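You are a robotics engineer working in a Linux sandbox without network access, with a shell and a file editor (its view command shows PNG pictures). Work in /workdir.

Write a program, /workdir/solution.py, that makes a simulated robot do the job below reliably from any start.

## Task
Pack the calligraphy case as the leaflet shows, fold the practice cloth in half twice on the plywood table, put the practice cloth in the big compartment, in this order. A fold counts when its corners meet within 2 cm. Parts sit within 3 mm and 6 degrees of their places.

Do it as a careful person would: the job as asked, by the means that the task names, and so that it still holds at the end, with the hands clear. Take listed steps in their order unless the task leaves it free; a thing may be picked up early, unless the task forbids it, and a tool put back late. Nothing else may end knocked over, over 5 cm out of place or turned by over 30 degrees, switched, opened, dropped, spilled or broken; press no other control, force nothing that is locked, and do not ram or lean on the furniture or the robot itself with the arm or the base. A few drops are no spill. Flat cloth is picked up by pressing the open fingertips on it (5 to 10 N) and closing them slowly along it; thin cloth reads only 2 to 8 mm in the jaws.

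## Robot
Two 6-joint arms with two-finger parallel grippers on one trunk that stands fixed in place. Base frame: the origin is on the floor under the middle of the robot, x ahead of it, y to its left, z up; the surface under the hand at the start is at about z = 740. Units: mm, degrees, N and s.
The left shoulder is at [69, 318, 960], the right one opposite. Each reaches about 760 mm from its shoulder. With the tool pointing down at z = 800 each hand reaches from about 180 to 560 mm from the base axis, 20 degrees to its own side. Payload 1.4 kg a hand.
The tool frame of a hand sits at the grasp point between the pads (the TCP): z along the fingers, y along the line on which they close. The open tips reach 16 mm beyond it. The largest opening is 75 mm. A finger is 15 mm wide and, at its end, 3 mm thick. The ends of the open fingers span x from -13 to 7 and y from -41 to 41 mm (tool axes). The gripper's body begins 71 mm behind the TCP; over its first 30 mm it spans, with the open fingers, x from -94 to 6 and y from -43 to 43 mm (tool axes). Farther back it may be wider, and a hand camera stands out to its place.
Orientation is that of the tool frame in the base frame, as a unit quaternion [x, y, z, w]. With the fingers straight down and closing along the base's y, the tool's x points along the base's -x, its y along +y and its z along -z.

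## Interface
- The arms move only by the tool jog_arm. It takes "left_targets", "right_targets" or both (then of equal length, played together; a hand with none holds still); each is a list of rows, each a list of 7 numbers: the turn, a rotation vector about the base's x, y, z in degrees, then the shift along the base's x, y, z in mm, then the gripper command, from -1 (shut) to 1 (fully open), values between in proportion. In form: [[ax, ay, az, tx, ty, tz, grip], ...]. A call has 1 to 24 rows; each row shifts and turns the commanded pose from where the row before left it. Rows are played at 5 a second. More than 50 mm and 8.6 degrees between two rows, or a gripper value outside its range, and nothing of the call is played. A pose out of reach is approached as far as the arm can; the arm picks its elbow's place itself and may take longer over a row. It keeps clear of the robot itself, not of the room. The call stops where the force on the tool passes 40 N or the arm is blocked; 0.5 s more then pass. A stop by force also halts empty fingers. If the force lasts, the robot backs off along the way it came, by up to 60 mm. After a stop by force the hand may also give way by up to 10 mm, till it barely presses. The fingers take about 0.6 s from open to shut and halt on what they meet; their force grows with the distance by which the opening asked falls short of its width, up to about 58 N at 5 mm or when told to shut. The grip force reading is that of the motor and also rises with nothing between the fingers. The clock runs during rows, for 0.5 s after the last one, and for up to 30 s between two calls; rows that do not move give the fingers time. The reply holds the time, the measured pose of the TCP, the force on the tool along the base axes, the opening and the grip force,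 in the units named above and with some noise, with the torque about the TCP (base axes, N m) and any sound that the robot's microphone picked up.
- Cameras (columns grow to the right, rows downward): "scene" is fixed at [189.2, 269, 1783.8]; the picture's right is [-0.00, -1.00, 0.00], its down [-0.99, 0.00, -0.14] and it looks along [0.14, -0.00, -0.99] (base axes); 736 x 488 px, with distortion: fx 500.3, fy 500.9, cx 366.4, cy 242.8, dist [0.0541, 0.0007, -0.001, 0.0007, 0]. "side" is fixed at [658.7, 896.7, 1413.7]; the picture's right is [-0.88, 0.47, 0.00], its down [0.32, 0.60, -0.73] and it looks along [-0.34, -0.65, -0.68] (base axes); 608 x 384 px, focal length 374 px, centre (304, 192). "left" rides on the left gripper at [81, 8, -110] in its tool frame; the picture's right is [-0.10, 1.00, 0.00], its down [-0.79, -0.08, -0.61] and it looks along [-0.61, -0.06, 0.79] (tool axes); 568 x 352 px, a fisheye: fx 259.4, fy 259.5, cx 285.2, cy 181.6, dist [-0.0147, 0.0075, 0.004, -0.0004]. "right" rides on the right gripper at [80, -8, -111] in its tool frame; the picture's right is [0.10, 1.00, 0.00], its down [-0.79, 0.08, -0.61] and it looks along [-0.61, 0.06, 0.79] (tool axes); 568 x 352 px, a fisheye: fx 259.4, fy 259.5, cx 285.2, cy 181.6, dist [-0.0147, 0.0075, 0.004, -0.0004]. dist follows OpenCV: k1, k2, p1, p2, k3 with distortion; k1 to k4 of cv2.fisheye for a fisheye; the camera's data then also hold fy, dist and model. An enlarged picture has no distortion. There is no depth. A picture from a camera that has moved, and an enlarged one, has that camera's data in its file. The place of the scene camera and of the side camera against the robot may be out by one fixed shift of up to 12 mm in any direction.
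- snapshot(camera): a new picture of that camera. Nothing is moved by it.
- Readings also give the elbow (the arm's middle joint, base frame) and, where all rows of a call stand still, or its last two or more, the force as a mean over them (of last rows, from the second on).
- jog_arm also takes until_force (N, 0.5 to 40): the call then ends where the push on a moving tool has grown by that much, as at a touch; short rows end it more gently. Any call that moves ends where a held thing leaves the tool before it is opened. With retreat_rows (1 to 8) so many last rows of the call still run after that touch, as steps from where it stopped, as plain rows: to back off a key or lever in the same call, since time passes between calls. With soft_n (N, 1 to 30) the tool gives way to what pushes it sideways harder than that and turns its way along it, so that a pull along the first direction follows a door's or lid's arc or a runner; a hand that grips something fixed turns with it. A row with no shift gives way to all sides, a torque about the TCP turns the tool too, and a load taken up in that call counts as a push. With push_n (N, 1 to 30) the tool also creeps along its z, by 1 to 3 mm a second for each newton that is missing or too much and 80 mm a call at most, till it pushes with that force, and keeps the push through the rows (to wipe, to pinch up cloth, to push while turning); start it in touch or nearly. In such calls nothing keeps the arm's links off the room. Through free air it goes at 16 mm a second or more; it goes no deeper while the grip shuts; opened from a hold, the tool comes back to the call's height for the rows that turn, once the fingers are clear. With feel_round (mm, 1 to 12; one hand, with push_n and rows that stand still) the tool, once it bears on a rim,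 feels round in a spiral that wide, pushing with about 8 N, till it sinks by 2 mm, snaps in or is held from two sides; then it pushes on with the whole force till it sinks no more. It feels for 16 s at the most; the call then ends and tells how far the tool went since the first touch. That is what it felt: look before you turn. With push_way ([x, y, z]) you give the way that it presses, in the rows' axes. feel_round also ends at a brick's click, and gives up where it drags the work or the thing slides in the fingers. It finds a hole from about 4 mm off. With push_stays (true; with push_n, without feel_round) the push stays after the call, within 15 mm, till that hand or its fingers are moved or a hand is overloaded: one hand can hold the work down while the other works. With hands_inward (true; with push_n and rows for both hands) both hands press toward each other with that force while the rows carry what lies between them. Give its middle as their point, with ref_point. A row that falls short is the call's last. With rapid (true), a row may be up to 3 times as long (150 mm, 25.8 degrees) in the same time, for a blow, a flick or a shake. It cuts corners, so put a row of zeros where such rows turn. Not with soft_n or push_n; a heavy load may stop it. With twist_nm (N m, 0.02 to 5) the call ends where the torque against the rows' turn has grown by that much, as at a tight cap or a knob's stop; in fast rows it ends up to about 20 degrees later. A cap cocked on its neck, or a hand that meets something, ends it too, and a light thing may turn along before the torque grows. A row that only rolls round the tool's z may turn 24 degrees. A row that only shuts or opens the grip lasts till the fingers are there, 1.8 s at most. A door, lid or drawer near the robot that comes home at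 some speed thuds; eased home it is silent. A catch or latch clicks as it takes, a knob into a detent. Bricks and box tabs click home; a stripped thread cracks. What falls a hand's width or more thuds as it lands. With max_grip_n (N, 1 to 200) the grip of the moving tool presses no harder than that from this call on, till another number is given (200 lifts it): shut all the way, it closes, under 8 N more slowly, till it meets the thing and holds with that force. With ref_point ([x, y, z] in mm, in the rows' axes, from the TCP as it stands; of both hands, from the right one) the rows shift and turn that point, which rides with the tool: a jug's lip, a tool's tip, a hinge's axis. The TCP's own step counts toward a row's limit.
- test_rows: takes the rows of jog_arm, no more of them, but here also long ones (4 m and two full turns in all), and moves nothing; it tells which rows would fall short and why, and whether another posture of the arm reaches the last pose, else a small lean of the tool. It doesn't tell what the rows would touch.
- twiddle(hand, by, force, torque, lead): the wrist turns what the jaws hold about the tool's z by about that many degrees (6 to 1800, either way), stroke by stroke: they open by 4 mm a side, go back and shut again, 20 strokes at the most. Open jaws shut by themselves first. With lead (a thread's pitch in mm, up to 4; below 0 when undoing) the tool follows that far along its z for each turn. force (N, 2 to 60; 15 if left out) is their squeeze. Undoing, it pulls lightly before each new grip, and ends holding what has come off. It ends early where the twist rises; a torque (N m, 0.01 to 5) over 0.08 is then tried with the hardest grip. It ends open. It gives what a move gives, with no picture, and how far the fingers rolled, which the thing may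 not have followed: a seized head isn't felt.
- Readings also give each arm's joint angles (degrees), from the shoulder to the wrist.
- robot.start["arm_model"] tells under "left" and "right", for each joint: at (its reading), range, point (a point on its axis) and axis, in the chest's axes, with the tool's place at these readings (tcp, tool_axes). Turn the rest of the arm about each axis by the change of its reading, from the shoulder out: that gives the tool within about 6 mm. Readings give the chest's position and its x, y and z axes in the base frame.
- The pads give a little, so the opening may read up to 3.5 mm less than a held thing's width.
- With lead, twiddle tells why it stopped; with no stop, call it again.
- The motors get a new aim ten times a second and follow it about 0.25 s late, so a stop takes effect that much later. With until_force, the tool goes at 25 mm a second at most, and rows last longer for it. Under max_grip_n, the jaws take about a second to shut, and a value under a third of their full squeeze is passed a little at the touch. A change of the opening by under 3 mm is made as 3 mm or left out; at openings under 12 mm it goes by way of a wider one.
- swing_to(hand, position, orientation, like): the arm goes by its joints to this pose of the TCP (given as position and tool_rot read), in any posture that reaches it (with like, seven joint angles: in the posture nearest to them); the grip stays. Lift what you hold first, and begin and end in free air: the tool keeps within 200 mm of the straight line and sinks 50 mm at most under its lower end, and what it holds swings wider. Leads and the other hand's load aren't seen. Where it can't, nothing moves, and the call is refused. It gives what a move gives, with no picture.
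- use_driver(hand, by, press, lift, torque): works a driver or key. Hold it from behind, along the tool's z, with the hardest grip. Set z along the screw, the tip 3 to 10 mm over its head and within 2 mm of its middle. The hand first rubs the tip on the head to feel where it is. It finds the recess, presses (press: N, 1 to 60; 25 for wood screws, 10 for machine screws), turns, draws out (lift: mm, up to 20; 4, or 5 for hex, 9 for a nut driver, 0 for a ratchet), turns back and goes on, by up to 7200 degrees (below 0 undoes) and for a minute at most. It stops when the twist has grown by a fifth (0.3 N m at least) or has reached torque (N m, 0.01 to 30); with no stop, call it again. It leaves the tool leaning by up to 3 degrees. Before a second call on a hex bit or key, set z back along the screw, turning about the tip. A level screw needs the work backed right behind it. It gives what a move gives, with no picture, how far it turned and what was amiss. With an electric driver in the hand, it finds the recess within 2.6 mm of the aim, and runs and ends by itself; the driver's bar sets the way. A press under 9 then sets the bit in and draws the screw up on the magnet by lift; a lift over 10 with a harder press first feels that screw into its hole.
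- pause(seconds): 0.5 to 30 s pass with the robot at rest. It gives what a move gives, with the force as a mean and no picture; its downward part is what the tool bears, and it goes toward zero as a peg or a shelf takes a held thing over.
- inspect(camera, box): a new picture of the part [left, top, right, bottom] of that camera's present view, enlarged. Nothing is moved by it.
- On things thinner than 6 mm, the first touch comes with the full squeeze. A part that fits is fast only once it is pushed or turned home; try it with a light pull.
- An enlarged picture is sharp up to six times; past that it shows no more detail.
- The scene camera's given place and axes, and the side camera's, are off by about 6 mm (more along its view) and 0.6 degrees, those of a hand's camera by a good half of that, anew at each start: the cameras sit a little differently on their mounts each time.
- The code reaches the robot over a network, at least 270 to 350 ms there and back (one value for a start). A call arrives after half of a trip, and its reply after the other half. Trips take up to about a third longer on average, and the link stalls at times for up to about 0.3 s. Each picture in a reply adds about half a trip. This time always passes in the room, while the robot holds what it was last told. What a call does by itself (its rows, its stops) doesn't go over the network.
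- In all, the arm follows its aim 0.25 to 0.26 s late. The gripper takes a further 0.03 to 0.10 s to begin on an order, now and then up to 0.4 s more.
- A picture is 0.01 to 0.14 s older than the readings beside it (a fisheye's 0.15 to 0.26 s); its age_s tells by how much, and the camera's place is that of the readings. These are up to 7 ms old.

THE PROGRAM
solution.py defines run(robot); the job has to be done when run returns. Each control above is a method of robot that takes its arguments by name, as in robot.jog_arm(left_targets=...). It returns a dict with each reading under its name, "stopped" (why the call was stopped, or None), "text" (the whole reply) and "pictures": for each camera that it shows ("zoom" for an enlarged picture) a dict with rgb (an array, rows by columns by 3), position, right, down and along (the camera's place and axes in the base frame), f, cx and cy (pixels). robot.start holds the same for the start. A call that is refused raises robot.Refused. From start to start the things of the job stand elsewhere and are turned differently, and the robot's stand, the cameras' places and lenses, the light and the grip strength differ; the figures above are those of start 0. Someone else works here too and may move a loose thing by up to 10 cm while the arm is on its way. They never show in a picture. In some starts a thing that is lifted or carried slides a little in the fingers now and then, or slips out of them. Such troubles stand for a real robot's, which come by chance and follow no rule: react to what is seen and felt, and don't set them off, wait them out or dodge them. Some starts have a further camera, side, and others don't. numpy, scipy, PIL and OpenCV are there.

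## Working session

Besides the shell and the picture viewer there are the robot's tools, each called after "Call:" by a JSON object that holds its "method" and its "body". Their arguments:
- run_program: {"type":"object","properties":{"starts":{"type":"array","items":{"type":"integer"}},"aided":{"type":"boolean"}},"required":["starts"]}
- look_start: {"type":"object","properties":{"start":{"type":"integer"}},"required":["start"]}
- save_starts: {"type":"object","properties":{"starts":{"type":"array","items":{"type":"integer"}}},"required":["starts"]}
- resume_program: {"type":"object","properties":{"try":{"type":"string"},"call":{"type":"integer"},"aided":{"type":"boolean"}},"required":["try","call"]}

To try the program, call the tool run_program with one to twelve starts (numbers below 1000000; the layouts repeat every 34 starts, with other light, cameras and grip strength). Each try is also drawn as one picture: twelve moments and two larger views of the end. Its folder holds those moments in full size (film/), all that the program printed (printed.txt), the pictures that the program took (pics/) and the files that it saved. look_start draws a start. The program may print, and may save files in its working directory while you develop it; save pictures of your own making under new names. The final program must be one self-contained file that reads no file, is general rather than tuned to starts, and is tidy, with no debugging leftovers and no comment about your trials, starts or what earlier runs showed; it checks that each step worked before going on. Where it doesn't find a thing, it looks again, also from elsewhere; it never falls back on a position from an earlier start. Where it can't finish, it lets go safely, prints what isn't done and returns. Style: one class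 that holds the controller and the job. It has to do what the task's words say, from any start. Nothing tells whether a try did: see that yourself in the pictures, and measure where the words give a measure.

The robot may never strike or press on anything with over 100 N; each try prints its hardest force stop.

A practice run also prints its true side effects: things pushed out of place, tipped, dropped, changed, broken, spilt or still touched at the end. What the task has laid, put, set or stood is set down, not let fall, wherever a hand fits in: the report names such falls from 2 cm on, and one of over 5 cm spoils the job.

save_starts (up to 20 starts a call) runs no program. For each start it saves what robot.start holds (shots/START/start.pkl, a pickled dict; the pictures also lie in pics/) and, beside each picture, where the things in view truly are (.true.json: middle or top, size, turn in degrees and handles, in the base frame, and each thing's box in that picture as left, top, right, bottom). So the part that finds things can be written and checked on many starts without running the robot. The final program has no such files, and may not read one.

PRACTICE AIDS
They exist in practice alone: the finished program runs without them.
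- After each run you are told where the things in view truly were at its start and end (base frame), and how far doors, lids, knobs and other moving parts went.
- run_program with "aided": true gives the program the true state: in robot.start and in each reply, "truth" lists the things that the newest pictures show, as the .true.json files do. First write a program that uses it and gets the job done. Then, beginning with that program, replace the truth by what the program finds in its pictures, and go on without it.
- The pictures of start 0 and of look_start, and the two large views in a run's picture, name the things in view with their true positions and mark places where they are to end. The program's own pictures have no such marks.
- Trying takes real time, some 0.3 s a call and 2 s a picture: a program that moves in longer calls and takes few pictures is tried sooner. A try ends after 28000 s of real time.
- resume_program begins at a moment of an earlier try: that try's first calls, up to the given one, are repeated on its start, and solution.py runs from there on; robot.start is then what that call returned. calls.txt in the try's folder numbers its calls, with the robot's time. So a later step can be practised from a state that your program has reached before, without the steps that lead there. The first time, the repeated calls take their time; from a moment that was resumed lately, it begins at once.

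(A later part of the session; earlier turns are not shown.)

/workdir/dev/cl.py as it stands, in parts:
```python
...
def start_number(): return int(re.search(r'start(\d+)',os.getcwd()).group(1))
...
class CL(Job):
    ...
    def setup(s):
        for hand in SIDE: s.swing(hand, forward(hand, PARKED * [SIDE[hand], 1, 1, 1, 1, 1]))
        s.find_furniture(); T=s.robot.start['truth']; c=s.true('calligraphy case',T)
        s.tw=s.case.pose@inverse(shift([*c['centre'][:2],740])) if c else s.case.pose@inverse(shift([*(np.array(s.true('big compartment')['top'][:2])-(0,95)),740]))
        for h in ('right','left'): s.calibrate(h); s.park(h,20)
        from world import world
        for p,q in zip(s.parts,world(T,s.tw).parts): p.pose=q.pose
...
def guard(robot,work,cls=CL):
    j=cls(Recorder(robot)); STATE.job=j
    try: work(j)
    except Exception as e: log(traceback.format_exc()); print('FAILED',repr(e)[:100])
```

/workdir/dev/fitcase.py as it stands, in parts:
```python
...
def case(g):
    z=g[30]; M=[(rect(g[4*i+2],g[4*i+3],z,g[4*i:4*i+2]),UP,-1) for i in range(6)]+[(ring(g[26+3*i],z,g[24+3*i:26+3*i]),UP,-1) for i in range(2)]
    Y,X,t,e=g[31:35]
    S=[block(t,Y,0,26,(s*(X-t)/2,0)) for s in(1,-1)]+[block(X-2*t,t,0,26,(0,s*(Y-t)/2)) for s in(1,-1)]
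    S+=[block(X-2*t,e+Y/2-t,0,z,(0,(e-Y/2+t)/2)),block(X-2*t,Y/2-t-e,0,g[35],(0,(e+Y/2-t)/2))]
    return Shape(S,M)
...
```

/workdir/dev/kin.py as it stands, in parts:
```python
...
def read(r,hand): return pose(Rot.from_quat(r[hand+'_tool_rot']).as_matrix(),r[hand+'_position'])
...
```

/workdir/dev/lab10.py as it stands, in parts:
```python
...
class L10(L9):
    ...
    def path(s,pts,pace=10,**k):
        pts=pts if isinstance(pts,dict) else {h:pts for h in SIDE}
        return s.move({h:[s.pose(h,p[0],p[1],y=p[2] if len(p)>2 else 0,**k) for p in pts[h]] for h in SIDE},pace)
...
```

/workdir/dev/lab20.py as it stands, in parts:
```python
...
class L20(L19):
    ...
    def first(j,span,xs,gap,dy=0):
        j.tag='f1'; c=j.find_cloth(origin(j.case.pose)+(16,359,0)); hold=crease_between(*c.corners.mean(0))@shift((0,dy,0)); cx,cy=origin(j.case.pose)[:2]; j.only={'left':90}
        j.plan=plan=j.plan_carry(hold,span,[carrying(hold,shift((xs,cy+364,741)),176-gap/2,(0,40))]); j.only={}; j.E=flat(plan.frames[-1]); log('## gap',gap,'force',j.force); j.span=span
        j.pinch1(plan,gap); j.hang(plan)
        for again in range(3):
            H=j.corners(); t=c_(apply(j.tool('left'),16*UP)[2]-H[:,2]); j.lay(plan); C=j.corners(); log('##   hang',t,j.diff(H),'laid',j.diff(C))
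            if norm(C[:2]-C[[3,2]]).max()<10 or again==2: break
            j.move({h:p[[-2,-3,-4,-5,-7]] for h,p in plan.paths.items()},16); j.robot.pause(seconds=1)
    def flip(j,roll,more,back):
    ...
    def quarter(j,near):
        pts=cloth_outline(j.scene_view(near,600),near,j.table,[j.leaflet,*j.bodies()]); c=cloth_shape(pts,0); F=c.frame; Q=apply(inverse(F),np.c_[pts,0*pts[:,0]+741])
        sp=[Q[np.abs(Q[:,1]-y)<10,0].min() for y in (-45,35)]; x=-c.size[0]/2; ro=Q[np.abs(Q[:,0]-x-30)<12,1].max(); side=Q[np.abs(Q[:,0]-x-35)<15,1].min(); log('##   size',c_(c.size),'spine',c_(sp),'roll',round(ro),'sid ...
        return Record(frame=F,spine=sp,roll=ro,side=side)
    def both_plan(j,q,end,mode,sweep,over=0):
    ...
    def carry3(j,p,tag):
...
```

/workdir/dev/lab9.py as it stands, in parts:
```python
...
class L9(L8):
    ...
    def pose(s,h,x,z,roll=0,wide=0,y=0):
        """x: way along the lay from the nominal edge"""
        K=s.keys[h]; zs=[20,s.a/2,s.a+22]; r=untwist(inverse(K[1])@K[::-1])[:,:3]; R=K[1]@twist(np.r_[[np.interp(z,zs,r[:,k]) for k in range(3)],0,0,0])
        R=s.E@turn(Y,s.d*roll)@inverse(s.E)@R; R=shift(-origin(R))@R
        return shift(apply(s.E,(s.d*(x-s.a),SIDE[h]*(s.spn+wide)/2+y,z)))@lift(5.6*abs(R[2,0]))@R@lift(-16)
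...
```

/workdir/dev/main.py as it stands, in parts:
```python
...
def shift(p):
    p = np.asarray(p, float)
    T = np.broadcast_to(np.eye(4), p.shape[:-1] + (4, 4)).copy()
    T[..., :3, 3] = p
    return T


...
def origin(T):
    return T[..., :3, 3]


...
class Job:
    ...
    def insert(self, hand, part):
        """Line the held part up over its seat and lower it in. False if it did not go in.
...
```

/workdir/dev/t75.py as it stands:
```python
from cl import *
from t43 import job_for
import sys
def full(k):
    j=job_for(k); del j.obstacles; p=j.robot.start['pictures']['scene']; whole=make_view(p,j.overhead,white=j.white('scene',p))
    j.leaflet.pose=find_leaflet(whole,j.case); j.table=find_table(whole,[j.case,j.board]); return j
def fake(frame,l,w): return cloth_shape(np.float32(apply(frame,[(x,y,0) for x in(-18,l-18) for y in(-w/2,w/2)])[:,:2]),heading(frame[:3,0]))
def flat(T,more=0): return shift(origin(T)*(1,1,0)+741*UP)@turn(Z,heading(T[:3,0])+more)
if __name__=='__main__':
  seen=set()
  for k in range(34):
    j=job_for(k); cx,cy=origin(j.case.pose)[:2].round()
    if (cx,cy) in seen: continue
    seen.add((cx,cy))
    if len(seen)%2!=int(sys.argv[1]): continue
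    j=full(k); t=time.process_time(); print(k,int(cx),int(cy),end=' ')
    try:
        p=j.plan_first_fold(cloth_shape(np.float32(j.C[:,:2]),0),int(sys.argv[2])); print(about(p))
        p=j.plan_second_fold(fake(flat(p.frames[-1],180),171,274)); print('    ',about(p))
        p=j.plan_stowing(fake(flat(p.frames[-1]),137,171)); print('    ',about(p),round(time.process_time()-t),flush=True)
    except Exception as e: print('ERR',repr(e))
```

```bash
cd /workdir; cat src/40_control.py src/10_geometry.py
```

```text
class Job:
    """The controller of the robot and the job that it does."""

    def __init__(self, robot):
        self.robot = robot
        self.random = np.random.default_rng(0)
        self.arms = {hand: self.new_arm(hand) for hand in SIDE}
        self.overhead = Record(pose=camera_pose(robot.start['pictures']['scene']))
        self.whites = {}
        self.case, self.board, self.rails, self.leaflet = (
            Record(shape=shape, pose=None) for shape in (CASE, BOARD, RAILS, LEAFLET))
        self.trunk = Record(shape=TRUNK, pose=np.eye(4))
        self.table = None
        self.parts = make_parts()

    # ---------------------------------------------------------------------------------------- arms

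    def new_arm(self, hand):
        start = self.robot.start
        pose = self.read_pose(start, hand)
        mount = inverse(pose) @ camera_pose(start['pictures'][hand])
        return Record(command=pose, q=backward(hand, pose), slack=np.zeros(6), grip=1.0,
                      gap=start[hand + '_finger_gap'], errors=ERROR_MEAN.copy(),
                      doubt=np.diag(ERROR_SPREAD ** 2), leads=LEADS.copy(), given_mount=mount,
                      mount=mount, held=None, hold=None, astray=False)

    @staticmethod
    def read_pose(reply, hand):
        T = shift(reply[hand + '_position'])
        T[:3, :3] = Rotation.from_quat(reply[hand + '_tool_rot']).as_matrix()
        return T

    def links(self, hand, errors=None):
        """The true angles of an arm's links."""
        arm = self.arms[hand]
        errors = arm.errors if errors is None else errors
        return arm.q + joint_errors(hand, arm.q, errors) + errors[LASH] * arm.slack

    def tool(self, hand):
        return true_pose(hand, self.links(hand), self.arms[hand].errors)

    def readings_for(self, hand, links):
        errors = self.arms[hand].errors
        return links - joint_errors(hand, links - joint_errors(hand, links, errors), errors)

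    def reach_margin(self, hand, T):
        """Degrees left to the nearest joint limit at these tool poses; negative out of reach."""
        errors = self.arms[hand].errors
        q = true_links(hand, T, errors) - errors[OFFSET]
        return np.nan_to_num(np.minimum(q - JOINT_LOW, JOINT_HIGH - q).min(-1), nan=-90.0)

    def note(self, reply):
        """Take over the readings of a reply. The local calibration fades with the way gone."""
        for hand, arm in self.arms.items():
            q = backward(hand, self.read_pose(reply, hand))
            gone = q - arm.q
            arm.q, arm.gap = q, reply[hand + '_finger_gap']
            kept = np.ones(36)
            kept[LOCAL] = np.exp(-norm(gone) / 50 - min(norm(gone), 1) / 12)
            arm.errors = arm.errors * kept
            arm.doubt = arm.doubt * np.outer(kept, kept) + np.diag((1 - kept ** 2) * ERROR_SPREAD ** 2)
        return reply

    def swing(self, hand, T):
        """Go through free air to a pose as it is read; this also fixes the commanded pose."""
        arm = self.arms[hand]
        before = arm.q
        self.note(self.robot.swing_to(hand=hand, position=origin(T).tolist(),
                                      orientation=Rotation.from_matrix(T[:3, :3]).as_quat().tolist()))
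        arm.command, arm.astray = T, False
        arm.slack = np.clip(arm.slack + (arm.q - before) / 0.25, -1, 1)

    @staticmethod
    def rows(start, poses, grip):
        before = np.concatenate([start[None], poses[:-1]])
        return np.c_[untwist(poses @ inverse(before))[:, :3], origin(poses) - origin(before),
                     np.broadcast_to(grip, len(poses))]

    def send(self, commands, grips=None, **options):
        """Play commanded poses, a row each, for one hand or both. False if they fell short.

        A stop makes the measured poses the commanded ones, for both arms.
        """
        rows = {hand: self.rows(self.arms[hand].command, poses, (grips or {}).get(hand, self.arms[hand].grip))
                for hand, poses in commands.items()}
        count = len(next(iter(commands.values())))
        for part in np.array_split(np.arange(count), -(-count // 24)):
            reply = self.note(self.robot.jog_arm(
                **{hand + '_targets': rows[hand][part].tolist() for hand in rows}, **options))
            short = 'out of reach' in reply['text']
            for hand, arm in self.arms.items():
                if hand in rows:
                    arm.command, arm.grip = commands[hand][part[-1]], float(rows[hand][part[-1], 6])
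                    arm.astray |= short or 'push_n' in options
                if reply['stopped'] or short and hand in rows:
                    arm.command = forward(hand, arm.q)
            if reply['stopped'] or short:
                return False
        return True

    def allowed(self, hand, T):
        """Whether the robot would let the tool go to a pose; it keeps well clear of its own body."""
        arm = self.arms[hand]
        aim = self.readings_for(hand, true_links(hand, shift((-4, 0, 0)) @ T, arm.errors))
        if np.isnan(aim).any():
            return True
        poses = forward(hand, np.linspace(backward(hand, arm.command), aim, 7)[1:])
        reply = self.robot.test_rows(**{hand + '_targets': self.rows(arm.command, poses, arm.grip).tolist()})
        return "robot's body" not in reply['text']

    def move(self, paths, pace=30.0, grips=None, learn=False):
        """Take one hand or both through true tool poses, by at most pace mm a row.

        Each joint's command leads it by its friction and by what the load makes it sag, so that it
        arrives where it should. Slow moves through free air can teach the leads.
        """
        ways, counts = {}, 1
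        for hand, path in paths.items():
            way = true_links(hand, np.reshape(path, (-1, 4, 4)), self.arms[hand].errors)
            if self.reach_margin(hand, np.reshape(path, (-1, 4, 4))).min() < -2.5:
                raise RuntimeError(f'a pose is out of the {hand} arm\'s reach')
            ways[hand] = way = np.vstack([self.links(hand), way])
            poses = forward(hand, way)
            steps = untwist(inverse(poses[:-1]) @ poses[1:])
            need = np.max([norm(steps[:, 3:]), 5 * norm(steps[:, :3]),
                           4 * np.abs(np.diff(way, axis=0)).max(1)], 0)
            counts = np.maximum(counts, np.ceil(need / pace).astype(int))
        aims = {}
        for hand, way in ways.items():
            arm = self.arms[hand]
            links = np.vstack([np.linspace(a, b, n + 1)[1:] for a, b, n in zip(way, way[1:], counts)])
            sense, offsets = np.zeros(6), []
            for leg in np.diff(way, axis=0):
                sense = np.where(np.abs(leg) > 0.04, np.sign(leg), sense)
                arm.slack = np.where(sense == 0, arm.slack, sense)
                lead = (arm.leads[0] * (1 - sense) + arm.leads[1] * (1 + sense)) / 2
                offsets.append(lead - arm.errors[LASH] * arm.slack)
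            aim = self.readings_for(hand, links) + np.repeat(offsets, counts, 0)
            if arm.held:
                torque = arm.held.mass * 9.81 * levers(hand, links, origin(arm.hold)) / 1000
                aim += np.degrees(torque / STIFFNESS)
            aim = np.clip(aim, JOINT_LOW + 0.3, JOINT_HIGH - 0.3)
            aims[hand] = np.vstack([backward(hand, arm.command), aim, aim[-1]])
        done = self.send(self.within_row_limits(aims), grips)
        for hand, way in ways.items():
            leg, short = way[-1] - way[-2], np.clip(way[-1] - self.links(hand), -0.6, 0.6)
            if done and learn:
                leads = self.arms[hand].leads + 0.35 * short * np.array([leg < -0.3, leg > 0.3])
                self.arms[hand].leads = LEADS * np.clip(leads / LEADS, 0.5, 1.7)
        return done

    @staticmethod
    def within_row_limits(aims):
        """Commanded poses along joint angles, with every step that is too long for a row halved."""
        while True:
            poses = {hand: forward(hand, q) for hand, q in aims.items()}
            steps = np.array([untwist(inverse(T[:-1]) @ T[1:]) for T in poses.values()])
            long = np.flatnonzero(((norm(steps[..., :3]) > 8.4) | (norm(steps[..., 3:]) > 49)).any(0))
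            if not len(long):
                return {hand: T[1:] for hand, T in poses.items()}
            aims = {hand: np.insert(q, long + 1, (q[long] + q[long + 1]) / 2, 0)
                    for hand, q in aims.items()}

    def set_gap(self, hand, gap, rows=1, **options):
        """Open or shut the fingers to a gap, over so many rows, with the arm at rest."""
        arm = self.arms[hand]
        grips = np.linspace(arm.grip, np.clip(gap / 37.5 - 1, -1, 1), rows + 1)[1:]
        return self.send({hand: np.repeat(arm.command[None], rows, 0)}, {hand: grips}, **options)

    def bodies(self, but=None):
        """The things whose places are known."""
        things = [self.case, self.board, self.rails, *self.parts]
        return [thing for thing in things if thing.pose is not None and thing is not but]

    def obstacles(self, but=None):
        return widened(height_field([*self.bodies(but), self.leaflet, self.trunk]), 2)

    def raised(self, hand, T, height):
        """The pose that much higher, and tilted or drawn inward where the arm needs that."""
        bearing = turn(Z, heading(origin(T) - shoulder(hand)))
        lean, inward = grid(np.arange(-30, 61, 2), (0, 0.3, 0.6))
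        poses = (shift(origin(T)) @ bearing @ shift(height * np.c_[-inward, 0 * lean, 1 + 0 * lean])
                 @ turn(Y, -lean) @ inverse(bearing) @ shift(-origin(T)) @ T)
        cost = np.abs(lean) + 60 * inward - 100 * np.minimum(self.reach_margin(hand, poses), 2.5)
        return poses[cost.argmin()]

    def route(self, hand, T):
        """The lowest and straightest way to a pose that keeps the hand and its load clear."""
        arm, here = self.arms[hand], self.tool(hand)
        field = self.obstacles(arm.held)
        points = hand_points(arm.gap, 75 - arm.gap)[0]
        if arm.held:
            points = np.vstack([points, apply(arm.hold, arm.held.skin[:300])])
        best = (-np.inf, None)
        for rise, inward in sorted(zip(*grid(np.arange(0, 200, 10), (0, 50, 100, 150))), key=sum):
            level = min(here[2, 3], T[2, 3]) + rise
            path = [self.raised(hand, E, level - E[2, 3]) if level > E[2, 3] else E for E in (here, T)]
            if inward:
                middle = true_pose(hand, true_links(hand, np.array(path), arm.errors).mean(0), arm.errors)
                path.insert(1, shift(inward * unit((shoulder(hand) - origin(middle)) * (1, 1, 0))) @ middle)
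            if self.reach_margin(hand, np.array(path)).min() > -2:
                links = true_links(hand, np.array(path), arm.errors)
                way = np.linspace(links[:-1], links[1:], 24).reshape(-1, 6)
                room = headroom(field, apply(true_pose(hand, way, arm.errors), points)).min()
                if room > best[0] + 3 or room > 16:
                    best = room, path
                if room > 16:
                    break
        return [*(best[1] or []), T]

    def travel(self, hand, T, gap=None):
        """Go to a pose through free air. If the command has gone astray, fix it on arrival."""
        arm = self.arms[hand]
        grips = None if gap is None else {hand: min(gap / 37.5 - 1, 1)}
        done = self.move({hand: self.route(hand, T)}, 24 if arm.held else 36, grips)
        if done and (arm.astray or norm(origin(self.tool(hand) - T)) > 9):
            with suppress(self.robot.Refused):
                self.swing(hand, forward(hand, arm.q))
        return done

    def park(self, hand, bearing=PARKED[0]):
        """Take an arm out of the way, to its own side."""
        q = np.r_[SIDE[hand] * bearing, PARKED[1:]]
        arm = self.arms[hand]
        if np.abs(arm.q - q)[1:4].max() > 8 or SIDE[hand] * arm.q[0] < bearing - 8:
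            self.travel(hand, true_pose(hand, q, arm.errors))

    # ------------------------------------------------------------------------------------- cameras

    def white(self, camera, picture):
        if camera not in self.whites:
            self.whites[camera] = white_point(picture['rgb'])
        return self.whites[camera]

    def scene_view(self, centre=None, width=None):
        """A picture from above: all of it, or enlarged so that it spans width mm about a point."""
        if centre is None:
            picture = self.robot.snapshot(camera='scene')['pictures']['scene']
            return make_view(picture, self.overhead, white=self.white('scene', picture))
        lens = self.robot.start['pictures']['scene']
        size = np.array(lens['rgb'].shape[1::-1], float)
        seen = apply(inverse(self.overhead.pose), centre)
        box = size * np.clip(width * lens['f'] / seen[2] / size[0], 1 / 6, 1)
        corner = np.clip(pixels(lens, seen) - box / 2, 0, size - box)
        reply = self.robot.inspect(camera='scene', box=np.r_[corner, corner + box].astype(int).tolist())
        picture = reply['pictures']['zoom']
        given = inverse(camera_pose(lens)) @ camera_pose(picture)
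        return make_view(picture, self.overhead, given, self.whites['scene'])

    def hand_view(self, hand):
        """A picture from a hand at rest, on a carrier that stands for the tool."""
        arm = self.arms[hand]
        for _ in range(4):
            picture = self.robot.snapshot(camera=hand)['pictures'][hand]
            pose = camera_pose(picture) @ inverse(arm.given_mount)
            crept = norm(origin(pose) - origin(forward(hand, arm.q)))
            arm.q = backward(hand, pose)
            if crept < 1.0:
                break
        return make_view(picture, Record(pose=self.tool(hand)), arm.mount, self.white(hand, picture),
                         [gripper_blocker(arm.gap)])

    def tool_doubt(self, hand):
        """How the tool's pose varies with the arm's errors, and the covariance that results."""
        arm = self.arms[hand]
        back = inverse(self.tool(hand))
        varied = [true_pose(hand, self.links(hand, e), e) for e in arm.errors + 0.01 * np.eye(36)]
        slope = untwist(back @ np.array(varied)).T / 0.01
        return slope, slope @ arm.doubt @ slope.T + np.diag([0.02] * 3 + [0.05] * 3) ** 2

    def localise(self, hand, view, landmarks, others=()):
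        """Find the tool's pose from the landmarks in its picture and calibrate the arm with it."""
        arm, tool = self.arms[hand], view.carrier
        slope, doubt = self.tool_doubt(hand)
        expected, best = tool.pose, None
        spread = np.sqrt(np.diag(doubt))
        blur = view.picture['f'] * (np.radians(spread[:3].max()) + spread[3:].max() / 250)
        span = float(np.clip(2 * blur, 4, 30))
        for attempt in range(16 if span > 10 else 4):
            scatter = self.random.multivariate_normal(np.zeros(6), doubt) * min(attempt, 2) * 0.6
            tool.pose = expected @ twist(scatter)
            if span > 10 or attempt:
                u, v = np.degrees(best_slide(view, landmarks, max(span, 10), others) / view.picture['f'])
                tool.pose = tool.pose @ view.mount @ twist([v, -u, 0, 0, 0, 0]) @ inverse(view.mount)
            reaches = [r for r in (10, 7, 5) if r < span or attempt] + [4, 3, 2]
            fit = align([view], landmarks, [unknown(tool, doubt, expected)], reaches, others, 6)
            fit.met, fit.pose = fit.share @ fit.count / max(fit.count.sum(), 1), tool.pose
            if best is None or fit.met > best.met:
                best = fit
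            if best.met > 0.75:
                break
        found = best.met > 0.6 and best.count.sum() > 40
        if found:
            gain = arm.doubt @ slope.T
            weight = best.information @ np.linalg.inv(np.eye(6) + doubt @ best.information)
            arm.errors = arm.errors + gain @ np.linalg.solve(doubt, untwist(inverse(expected) @ best.pose))
            left = arm.doubt - gain @ weight @ gain.T
            arm.doubt = (left + left.T) / 2
        tool.pose = self.tool(hand)
        return found

    def find_mount(self, hand, picture):
        """Fit the camera's place on the hand to the outline of the fingers."""
        arm = self.arms[hand]
        fingers = Record(shape=finger_outline(arm.gap), pose=np.eye(4))
        camera = Record(pose=None)
        view, best = make_view(picture, camera), (0, arm.mount)
        for depth in (0, 3, -3):
            camera.pose = arm.given_mount @ lift(depth)
            slide = best_slide(view, [fingers], 16, spacing=3) * 115 / picture['f']
            camera.pose = camera.pose @ shift([*-slide, 0])
            prior = unknown(camera, [0.3] * 3 + [3] * 3, arm.given_mount)
            fit = align([view], [fingers], [prior], [6, 4, 3, 2, 2], spacing=2)
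            best = max(best, (fit.share[0], camera.pose), key=lambda pair: pair[0])
        arm.mount = best[1]
        return best[0]

    # --------------------------------------------------------------------------- case, board, arms

    def find_furniture(self):
        """Locate the case and the board; their known sizes also set the scene camera right."""
        flat = [1e-3, 1e-3, 3, 20, 20, 1e-3]
        given = self.overhead.pose
        for _ in range(3):
            whole = self.scene_view()
            self.case.pose = find_slab(whole, 240, 366, 24, lambda rgb: tints(rgb)[..., 0])
            self.board.pose = find_slab(whole, 330, 240, BOARD_TOP, lambda rgb: tints(rgb) @ (-1, 1, 0))
            bodies = [self.case, self.board]
            unknowns = [unknown(body, flat) for body in bodies]
            unknowns.append(unknown(self.overhead, [0.5, 0.5, 0.4, 4, 4, 8], given))
            align([whole], bodies, unknowns, [4, 3, 2, 2], spacing=3)
            views = [self.scene_view(origin(body.pose), 600) for body in bodies]
            fit = align(views, bodies, unknowns, [4, 3, 2, 2], spacing=3)
            if fit.share.min() > 0.55:
                self.rails.pose = self.board.pose
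                self.leaflet.pose = find_leaflet(whole, self.case)
                self.table = find_table(whole, bodies)
                return whole
        raise RuntimeError('the case or the parts board was not found')

    def landmarks(self):
        return [self.case, self.board]

    def gaze(self, hand, target, height, swivel=0.0, tilt=10.0):
        """A tool pose at a height over the table, with the camera looking toward the target."""
        yaw = heading(target - shoulder(hand))
        for back in range(0, 400, 20):
            place = apply(turn(Z, yaw), (-back, 0, 0)) + (*target[:2], TABLE + height)
            T = hand_pose(place, yaw + swivel, tilt)
            if self.reach_margin(hand, T) > 4:
                break
        return T

    def calibrate(self, hand):
        """Show the case to an arm's camera from several poses, then the board to the left one."""
        side, case, board = SIDE[hand], self.case.pose, self.board.pose
        stops = [(apply(case, (-40, 60 * side, 0)), 190, 0, 10),
                 (apply(case, (-60, 40 + 90 * side, 0)), 140, 40 * side, 25),
                 (apply(case, (-30, 70 + 130 * side, 0)), 130, -30 * side, 0)]
        if hand == 'left':
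            stops += [(apply(board, (-30, -60, 0)), 190, 0, 10), (apply(board, (0, 0, 0)), 160, 40, 25)]
        found = 0
        for number, stop in enumerate(stops):
            self.swing(hand, self.gaze(hand, *stop))
            self.note(self.robot.pause(seconds=1.0))
            view = self.hand_view(hand)
            if not number:
                self.find_mount(hand, view.picture)
                view.mount = self.arms[hand].mount
            found += self.localise(hand, view, self.landmarks(), self.bodies())
        if found < 2:
            raise RuntimeError(f'the {hand} camera does not recognise the case')

"""Pack the calligraphy case, fold the practice cloth twice and lay it in the big compartment.

The scene camera defines the world, with the table top at z = TABLE. Each arm is calibrated
against that world from what its own camera sees, and stays so through a Kalman filter. Things are
measured by fitting the edges of their solid models to the pictures. The left hand brings each part
to the big compartment, where the right hand takes it over and seats it. Both hands fold the cloth.

Units are mm, degrees and N. Poses are 4 x 4 matrices; most helpers also take stacks of them.
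"""
from contextlib import suppress
from types import SimpleNamespace as Record

import cv2
import numpy as np
from scipy.ndimage import gaussian_filter1d
from scipy.spatial import ConvexHull
from scipy.spatial.transform import Rotation

cv2.setNumThreads(1)

X, Y, Z = 0, 1, 2
TABLE = 740.0
UP = np.array([0.0, 0.0, 1.0])


# ---------------------------------------------------------------------------------------- geometry

def norm(v):
    return np.linalg.norm(v, axis=-1)


def unit(v):
    return v / np.maximum(norm(v), 1e-9)[..., None]


def turn(axis, angle):
    a = np.radians(np.asarray(angle, float))
    T = np.broadcast_to(np.eye(4), a.shape + (4, 4)).copy()
    i, j = (axis + 1) % 3, (axis + 2) % 3
    T[..., i, i] = T[..., j, j] = np.cos(a)
    T[..., j, i], T[..., i, j] = np.sin(a), -np.sin(a)
    return T


def shift(p):
    p = np.asarray(p, float)
    T = np.broadcast_to(np.eye(4), p.shape[:-1] + (4, 4)).copy()
    T[..., :3, 3] = p
    return T


def lift(height):
    return shift(np.multiply.outer(height, UP))


def origin(T):
    return T[..., :3, 3]


def inverse(T):
    out = np.broadcast_to(np.eye(4), T.shape).copy()
    out[..., :3, :3] = np.swapaxes(T[..., :3, :3], -1, -2)
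    out[..., :3, 3] = -np.einsum('...ji,...j->...i', T[..., :3, :3], origin(T))
    return out


def apply(T, points):
    """One point or an array of points, carried by one pose or by each of a stack."""
    points = np.asarray(points, float)
    offset = origin(T) if points.ndim == 1 else origin(T)[..., None, :]
    return points @ np.swapaxes(T[..., :3, :3], -1, -2) + offset


def twist(v):
    """The pose of a rotation vector followed by a shift."""
    T = shift(v[3:])
    T[:3, :3] = Rotation.from_rotvec(v[:3], degrees=True).as_matrix()
    return T


def untwist(T):
    turned = Rotation.from_matrix(T[..., :3, :3]).as_rotvec(degrees=True)
    return np.concatenate([turned, origin(T)], -1)


def heading(v):
    return np.degrees(np.arctan2(v[..., 1], v[..., 0]))


def angle_between(a, b):
    return np.degrees(np.arccos(np.clip((unit(a) * unit(b)).sum(-1), -1, 1)))


def grid(*axes):
    """All combinations of the given values, one array for each argument."""
    return [a.ravel() for a in np.meshgrid(*axes, indexing='ij')]


# -------------------------------------------------------------------------------------- kinematics

SIDE = {'left': 1, 'right': -1}
DOWN = turn(Y, 180)
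JOINT_AXES = (Z, Y, Y, Y, X, Z)
LINKS = ((20, 0, 0), (0, 0, 264), (245, 0, 60), (0, 0, -74), (0, 0, 0))
WRIST = np.array([-44.0, 0.0, -166.3])
JOINT_LOW = np.array([-135.0, -84, -64, -173, -82, -113])
JOINT_HIGH = np.array([135.0, 113, 81, -7, 82, 113])
PARKED = np.array([75.0, 10, 0, -12, 0, 0])

# How far a command must lead a joint to move it against its friction, backward and forward, and
# the stiffness of the joints in N m a radian.
LEADS = np.array([[-0.35, -1.27, -0.9, -0.72, -0.72, -0.7], [0.35, 0.93, 0.66, 0.72, 0.72, 0.7]])
STIFFNESS = np.array([80.0, 80, 80, 10, 10, 10])

# An arm's errors, six numbers each: joint offsets, their local part, bending under the hand's
# weight, backlash, the place of the shoulder and the place of the tool.
OFFSET, LOCAL, BEND, LASH, BASE, TOOL = (slice(k, k + 6) for k in range(0, 36, 6))
ERROR_MEAN = np.r_[np.zeros(12), 0, 0, 0, 0.65, 0.65, 0, -0.18, -0.1, -0.03, -0.2, -0.2, -0.45,
                   np.zeros(12)]
ERROR_SPREAD = np.r_[1, 1.5, 1.5, 2.5, 2, 2, 0.08, 0.1, 0.1, 0.2, 0.2, 0.25,
                     0, 0.05, 0.05, 0.25, 0.3, 0, 0.04, 0.05, 0.05, 0.1, 0.1, 0.2,
                     0.7, 0.9, 0.3, 9, 6, 5, 0.4, 0.4, 0.4, 2, 2, 4]


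def shoulder(hand):
    return np.array([60.0, 300.0 * SIDE[hand], 960.0])


def chain(hand, q):
    """The frames of the six joints and of the tool."""
    frames = [shift(shoulder(hand)) @ turn(Z, q[..., 0])]
    for j, link in enumerate(LINKS, 1):
        frames.append(frames[-1] @ shift(link) @ turn(JOINT_AXES[j], q[..., j]))
    return frames + [frames[-1] @ DOWN @ shift(-WRIST)]


def forward(hand, q):
    return chain(hand, q)[-1]


def backward(hand, T):
    """The joint angles of a tool pose, with the elbow up; NaN out of reach."""
    wrist = apply(T, WRIST) - shoulder(hand)
    azimuth = heading(wrist)
    M = turn(Z, -azimuth) @ T @ DOWN
    sway = np.arcsin(np.clip(-M[..., 1, 2], -1, 1))
    pitch = np.arctan2(M[..., 0, 2], M[..., 2, 2])
    roll = np.arctan2(M[..., 1, 0], M[..., 1, 1])
    out = norm(wrist[..., :2]) - 20 + 74 * np.sin(pitch)
    up = wrist[..., 2] + 74 * np.cos(pitch)
    upper, fore, span = 264.0, np.hypot(245, 60), np.hypot(out, up)
    with np.errstate(invalid='ignore'):
        rise = np.arccos((upper ** 2 + span ** 2 - fore ** 2) / (2 * upper * span))
        bend = np.arccos((upper ** 2 + fore ** 2 - span ** 2) / (2 * upper * fore))
    q1 = np.pi / 2 - np.arctan2(up, out) - rise
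    q2 = np.pi / 2 + np.arctan2(60, 245) - bend
    return np.degrees(np.stack([np.radians(azimuth), q1, q2, pitch - q1 - q2, sway, roll], -1))


def levers(hand, q, point):
    """How far a point in tool axes rises for a radian of each joint."""
    frames = chain(hand, q)
    point = apply(frames[-1], point)
    return np.stack([np.cross(F[..., :3, axis], point - origin(F))[..., 2]
                     for F, axis in zip(frames, JOINT_AXES)], -1)


def joint_errors(hand, q, errors):
    """What the links' true angles differ from the readings by, backlash aside."""
    return errors[OFFSET] + errors[LOCAL] - errors[BEND] * levers(hand, q, WRIST + 75 * UP) / 100


def stand(hand, errors):
    return shift(shoulder(hand)) @ twist(errors[BASE]) @ shift(-shoulder(hand))


def true_pose(hand, links, errors):
    """Where the tool truly is at these true angles of the links."""
    return stand(hand, errors) @ forward(hand, links) @ twist(errors[TOOL])


def true_links(hand, T, errors):
    return backward(hand, inverse(stand(hand, errors)) @ T @ inverse(twist(errors[TOOL])))


def hand_pose(position, yaw=0, tilt=0):
    """The tool turned by yaw from closing along y, its fingers tilted away from its camera."""
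    return shift(position) @ turn(Z, yaw) @ turn(Y, -np.asarray(tilt, float)) @ DOWN
```

```bash
cd /workdir; cat > solution.py <<'EOF'
import sys; sys.path.insert(0,'/workdir/dev')
from lab20 import *
def work(j):
    j.setup(); n=start_number()//34%8; cx,cy=origin(j.case.pose)[:2]; j.force=(10,5)[n%2]; mode='edge' if n>=6 else 'slide'
    j.first(220,340,gap=50,dy=0); j.flip(46,17,8)
    q=j.quarter(origin(j.E)+(70,-70,0)); j.carry3(j.both_plan(q,shift((330,cy+310,741)),mode,90),'f2')
    q=j.quarter(np.array((410,cy+310,741.))); j.carry3(j.both_plan(q,j.case.pose@shift((-92,95,5)),mode,55,12),'s')
def run(robot): guard(robot,work,L20)
EOF
cat dev/lg.sh; cat dev/m.py; cat dev/t83.py; python -c "
import ast;ast.parse(open('solution.py').read())"
```

```text
#!/bin/bash
for d in $(ls -d /workdir/runs/$1_start* | sort -t t -k3 -n); do echo "== ${d##*start}"; grep '##' $d/log.txt | sed 's/^[^#]*## //' | grep -v "${2:-^steep \[\|^f1 pinch\|^f1 hang}" | sed 's/np.int64//g' | cut -c1-150; done
import sys,glob,os; sys.path.insert(0,'/workdir/dev')
from mont import mont
fs=[f for a in sys.argv[3:] for f in sorted(glob.glob(a))]
mont(fs,int(sys.argv[1]),'/workdir/view/a.png',float(sys.argv[2]),[os.path.basename(f)[:-4] for f in fs])
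from lab20 import *
from t75 import full
for k in (3,9,7,16):
  j=full(k); j.__class__=L20; cx,cy=origin(j.case.pose)[:2]
  q=Record(frame=shift((410,cy+296,741)),spine=[-88,-88],roll=72,side=-72)
  for mode in ('slide','edge'):
    for end,sw,ov in ((shift((330,cy+310,741)),90,0),(j.case.pose@shift((-92,95,5)),55,12)):
      try:
        p=j.both_plan(q,end,mode,sw,ov); print(k,p.about)
      except Exception as e: print(k,mode,repr(e))
    T=shift((0,p.span-55,0))@p.paths['right'][0]; print('   entry room',clearance((lift(22)@p.paths['left'][1])[None],T[None]))
```

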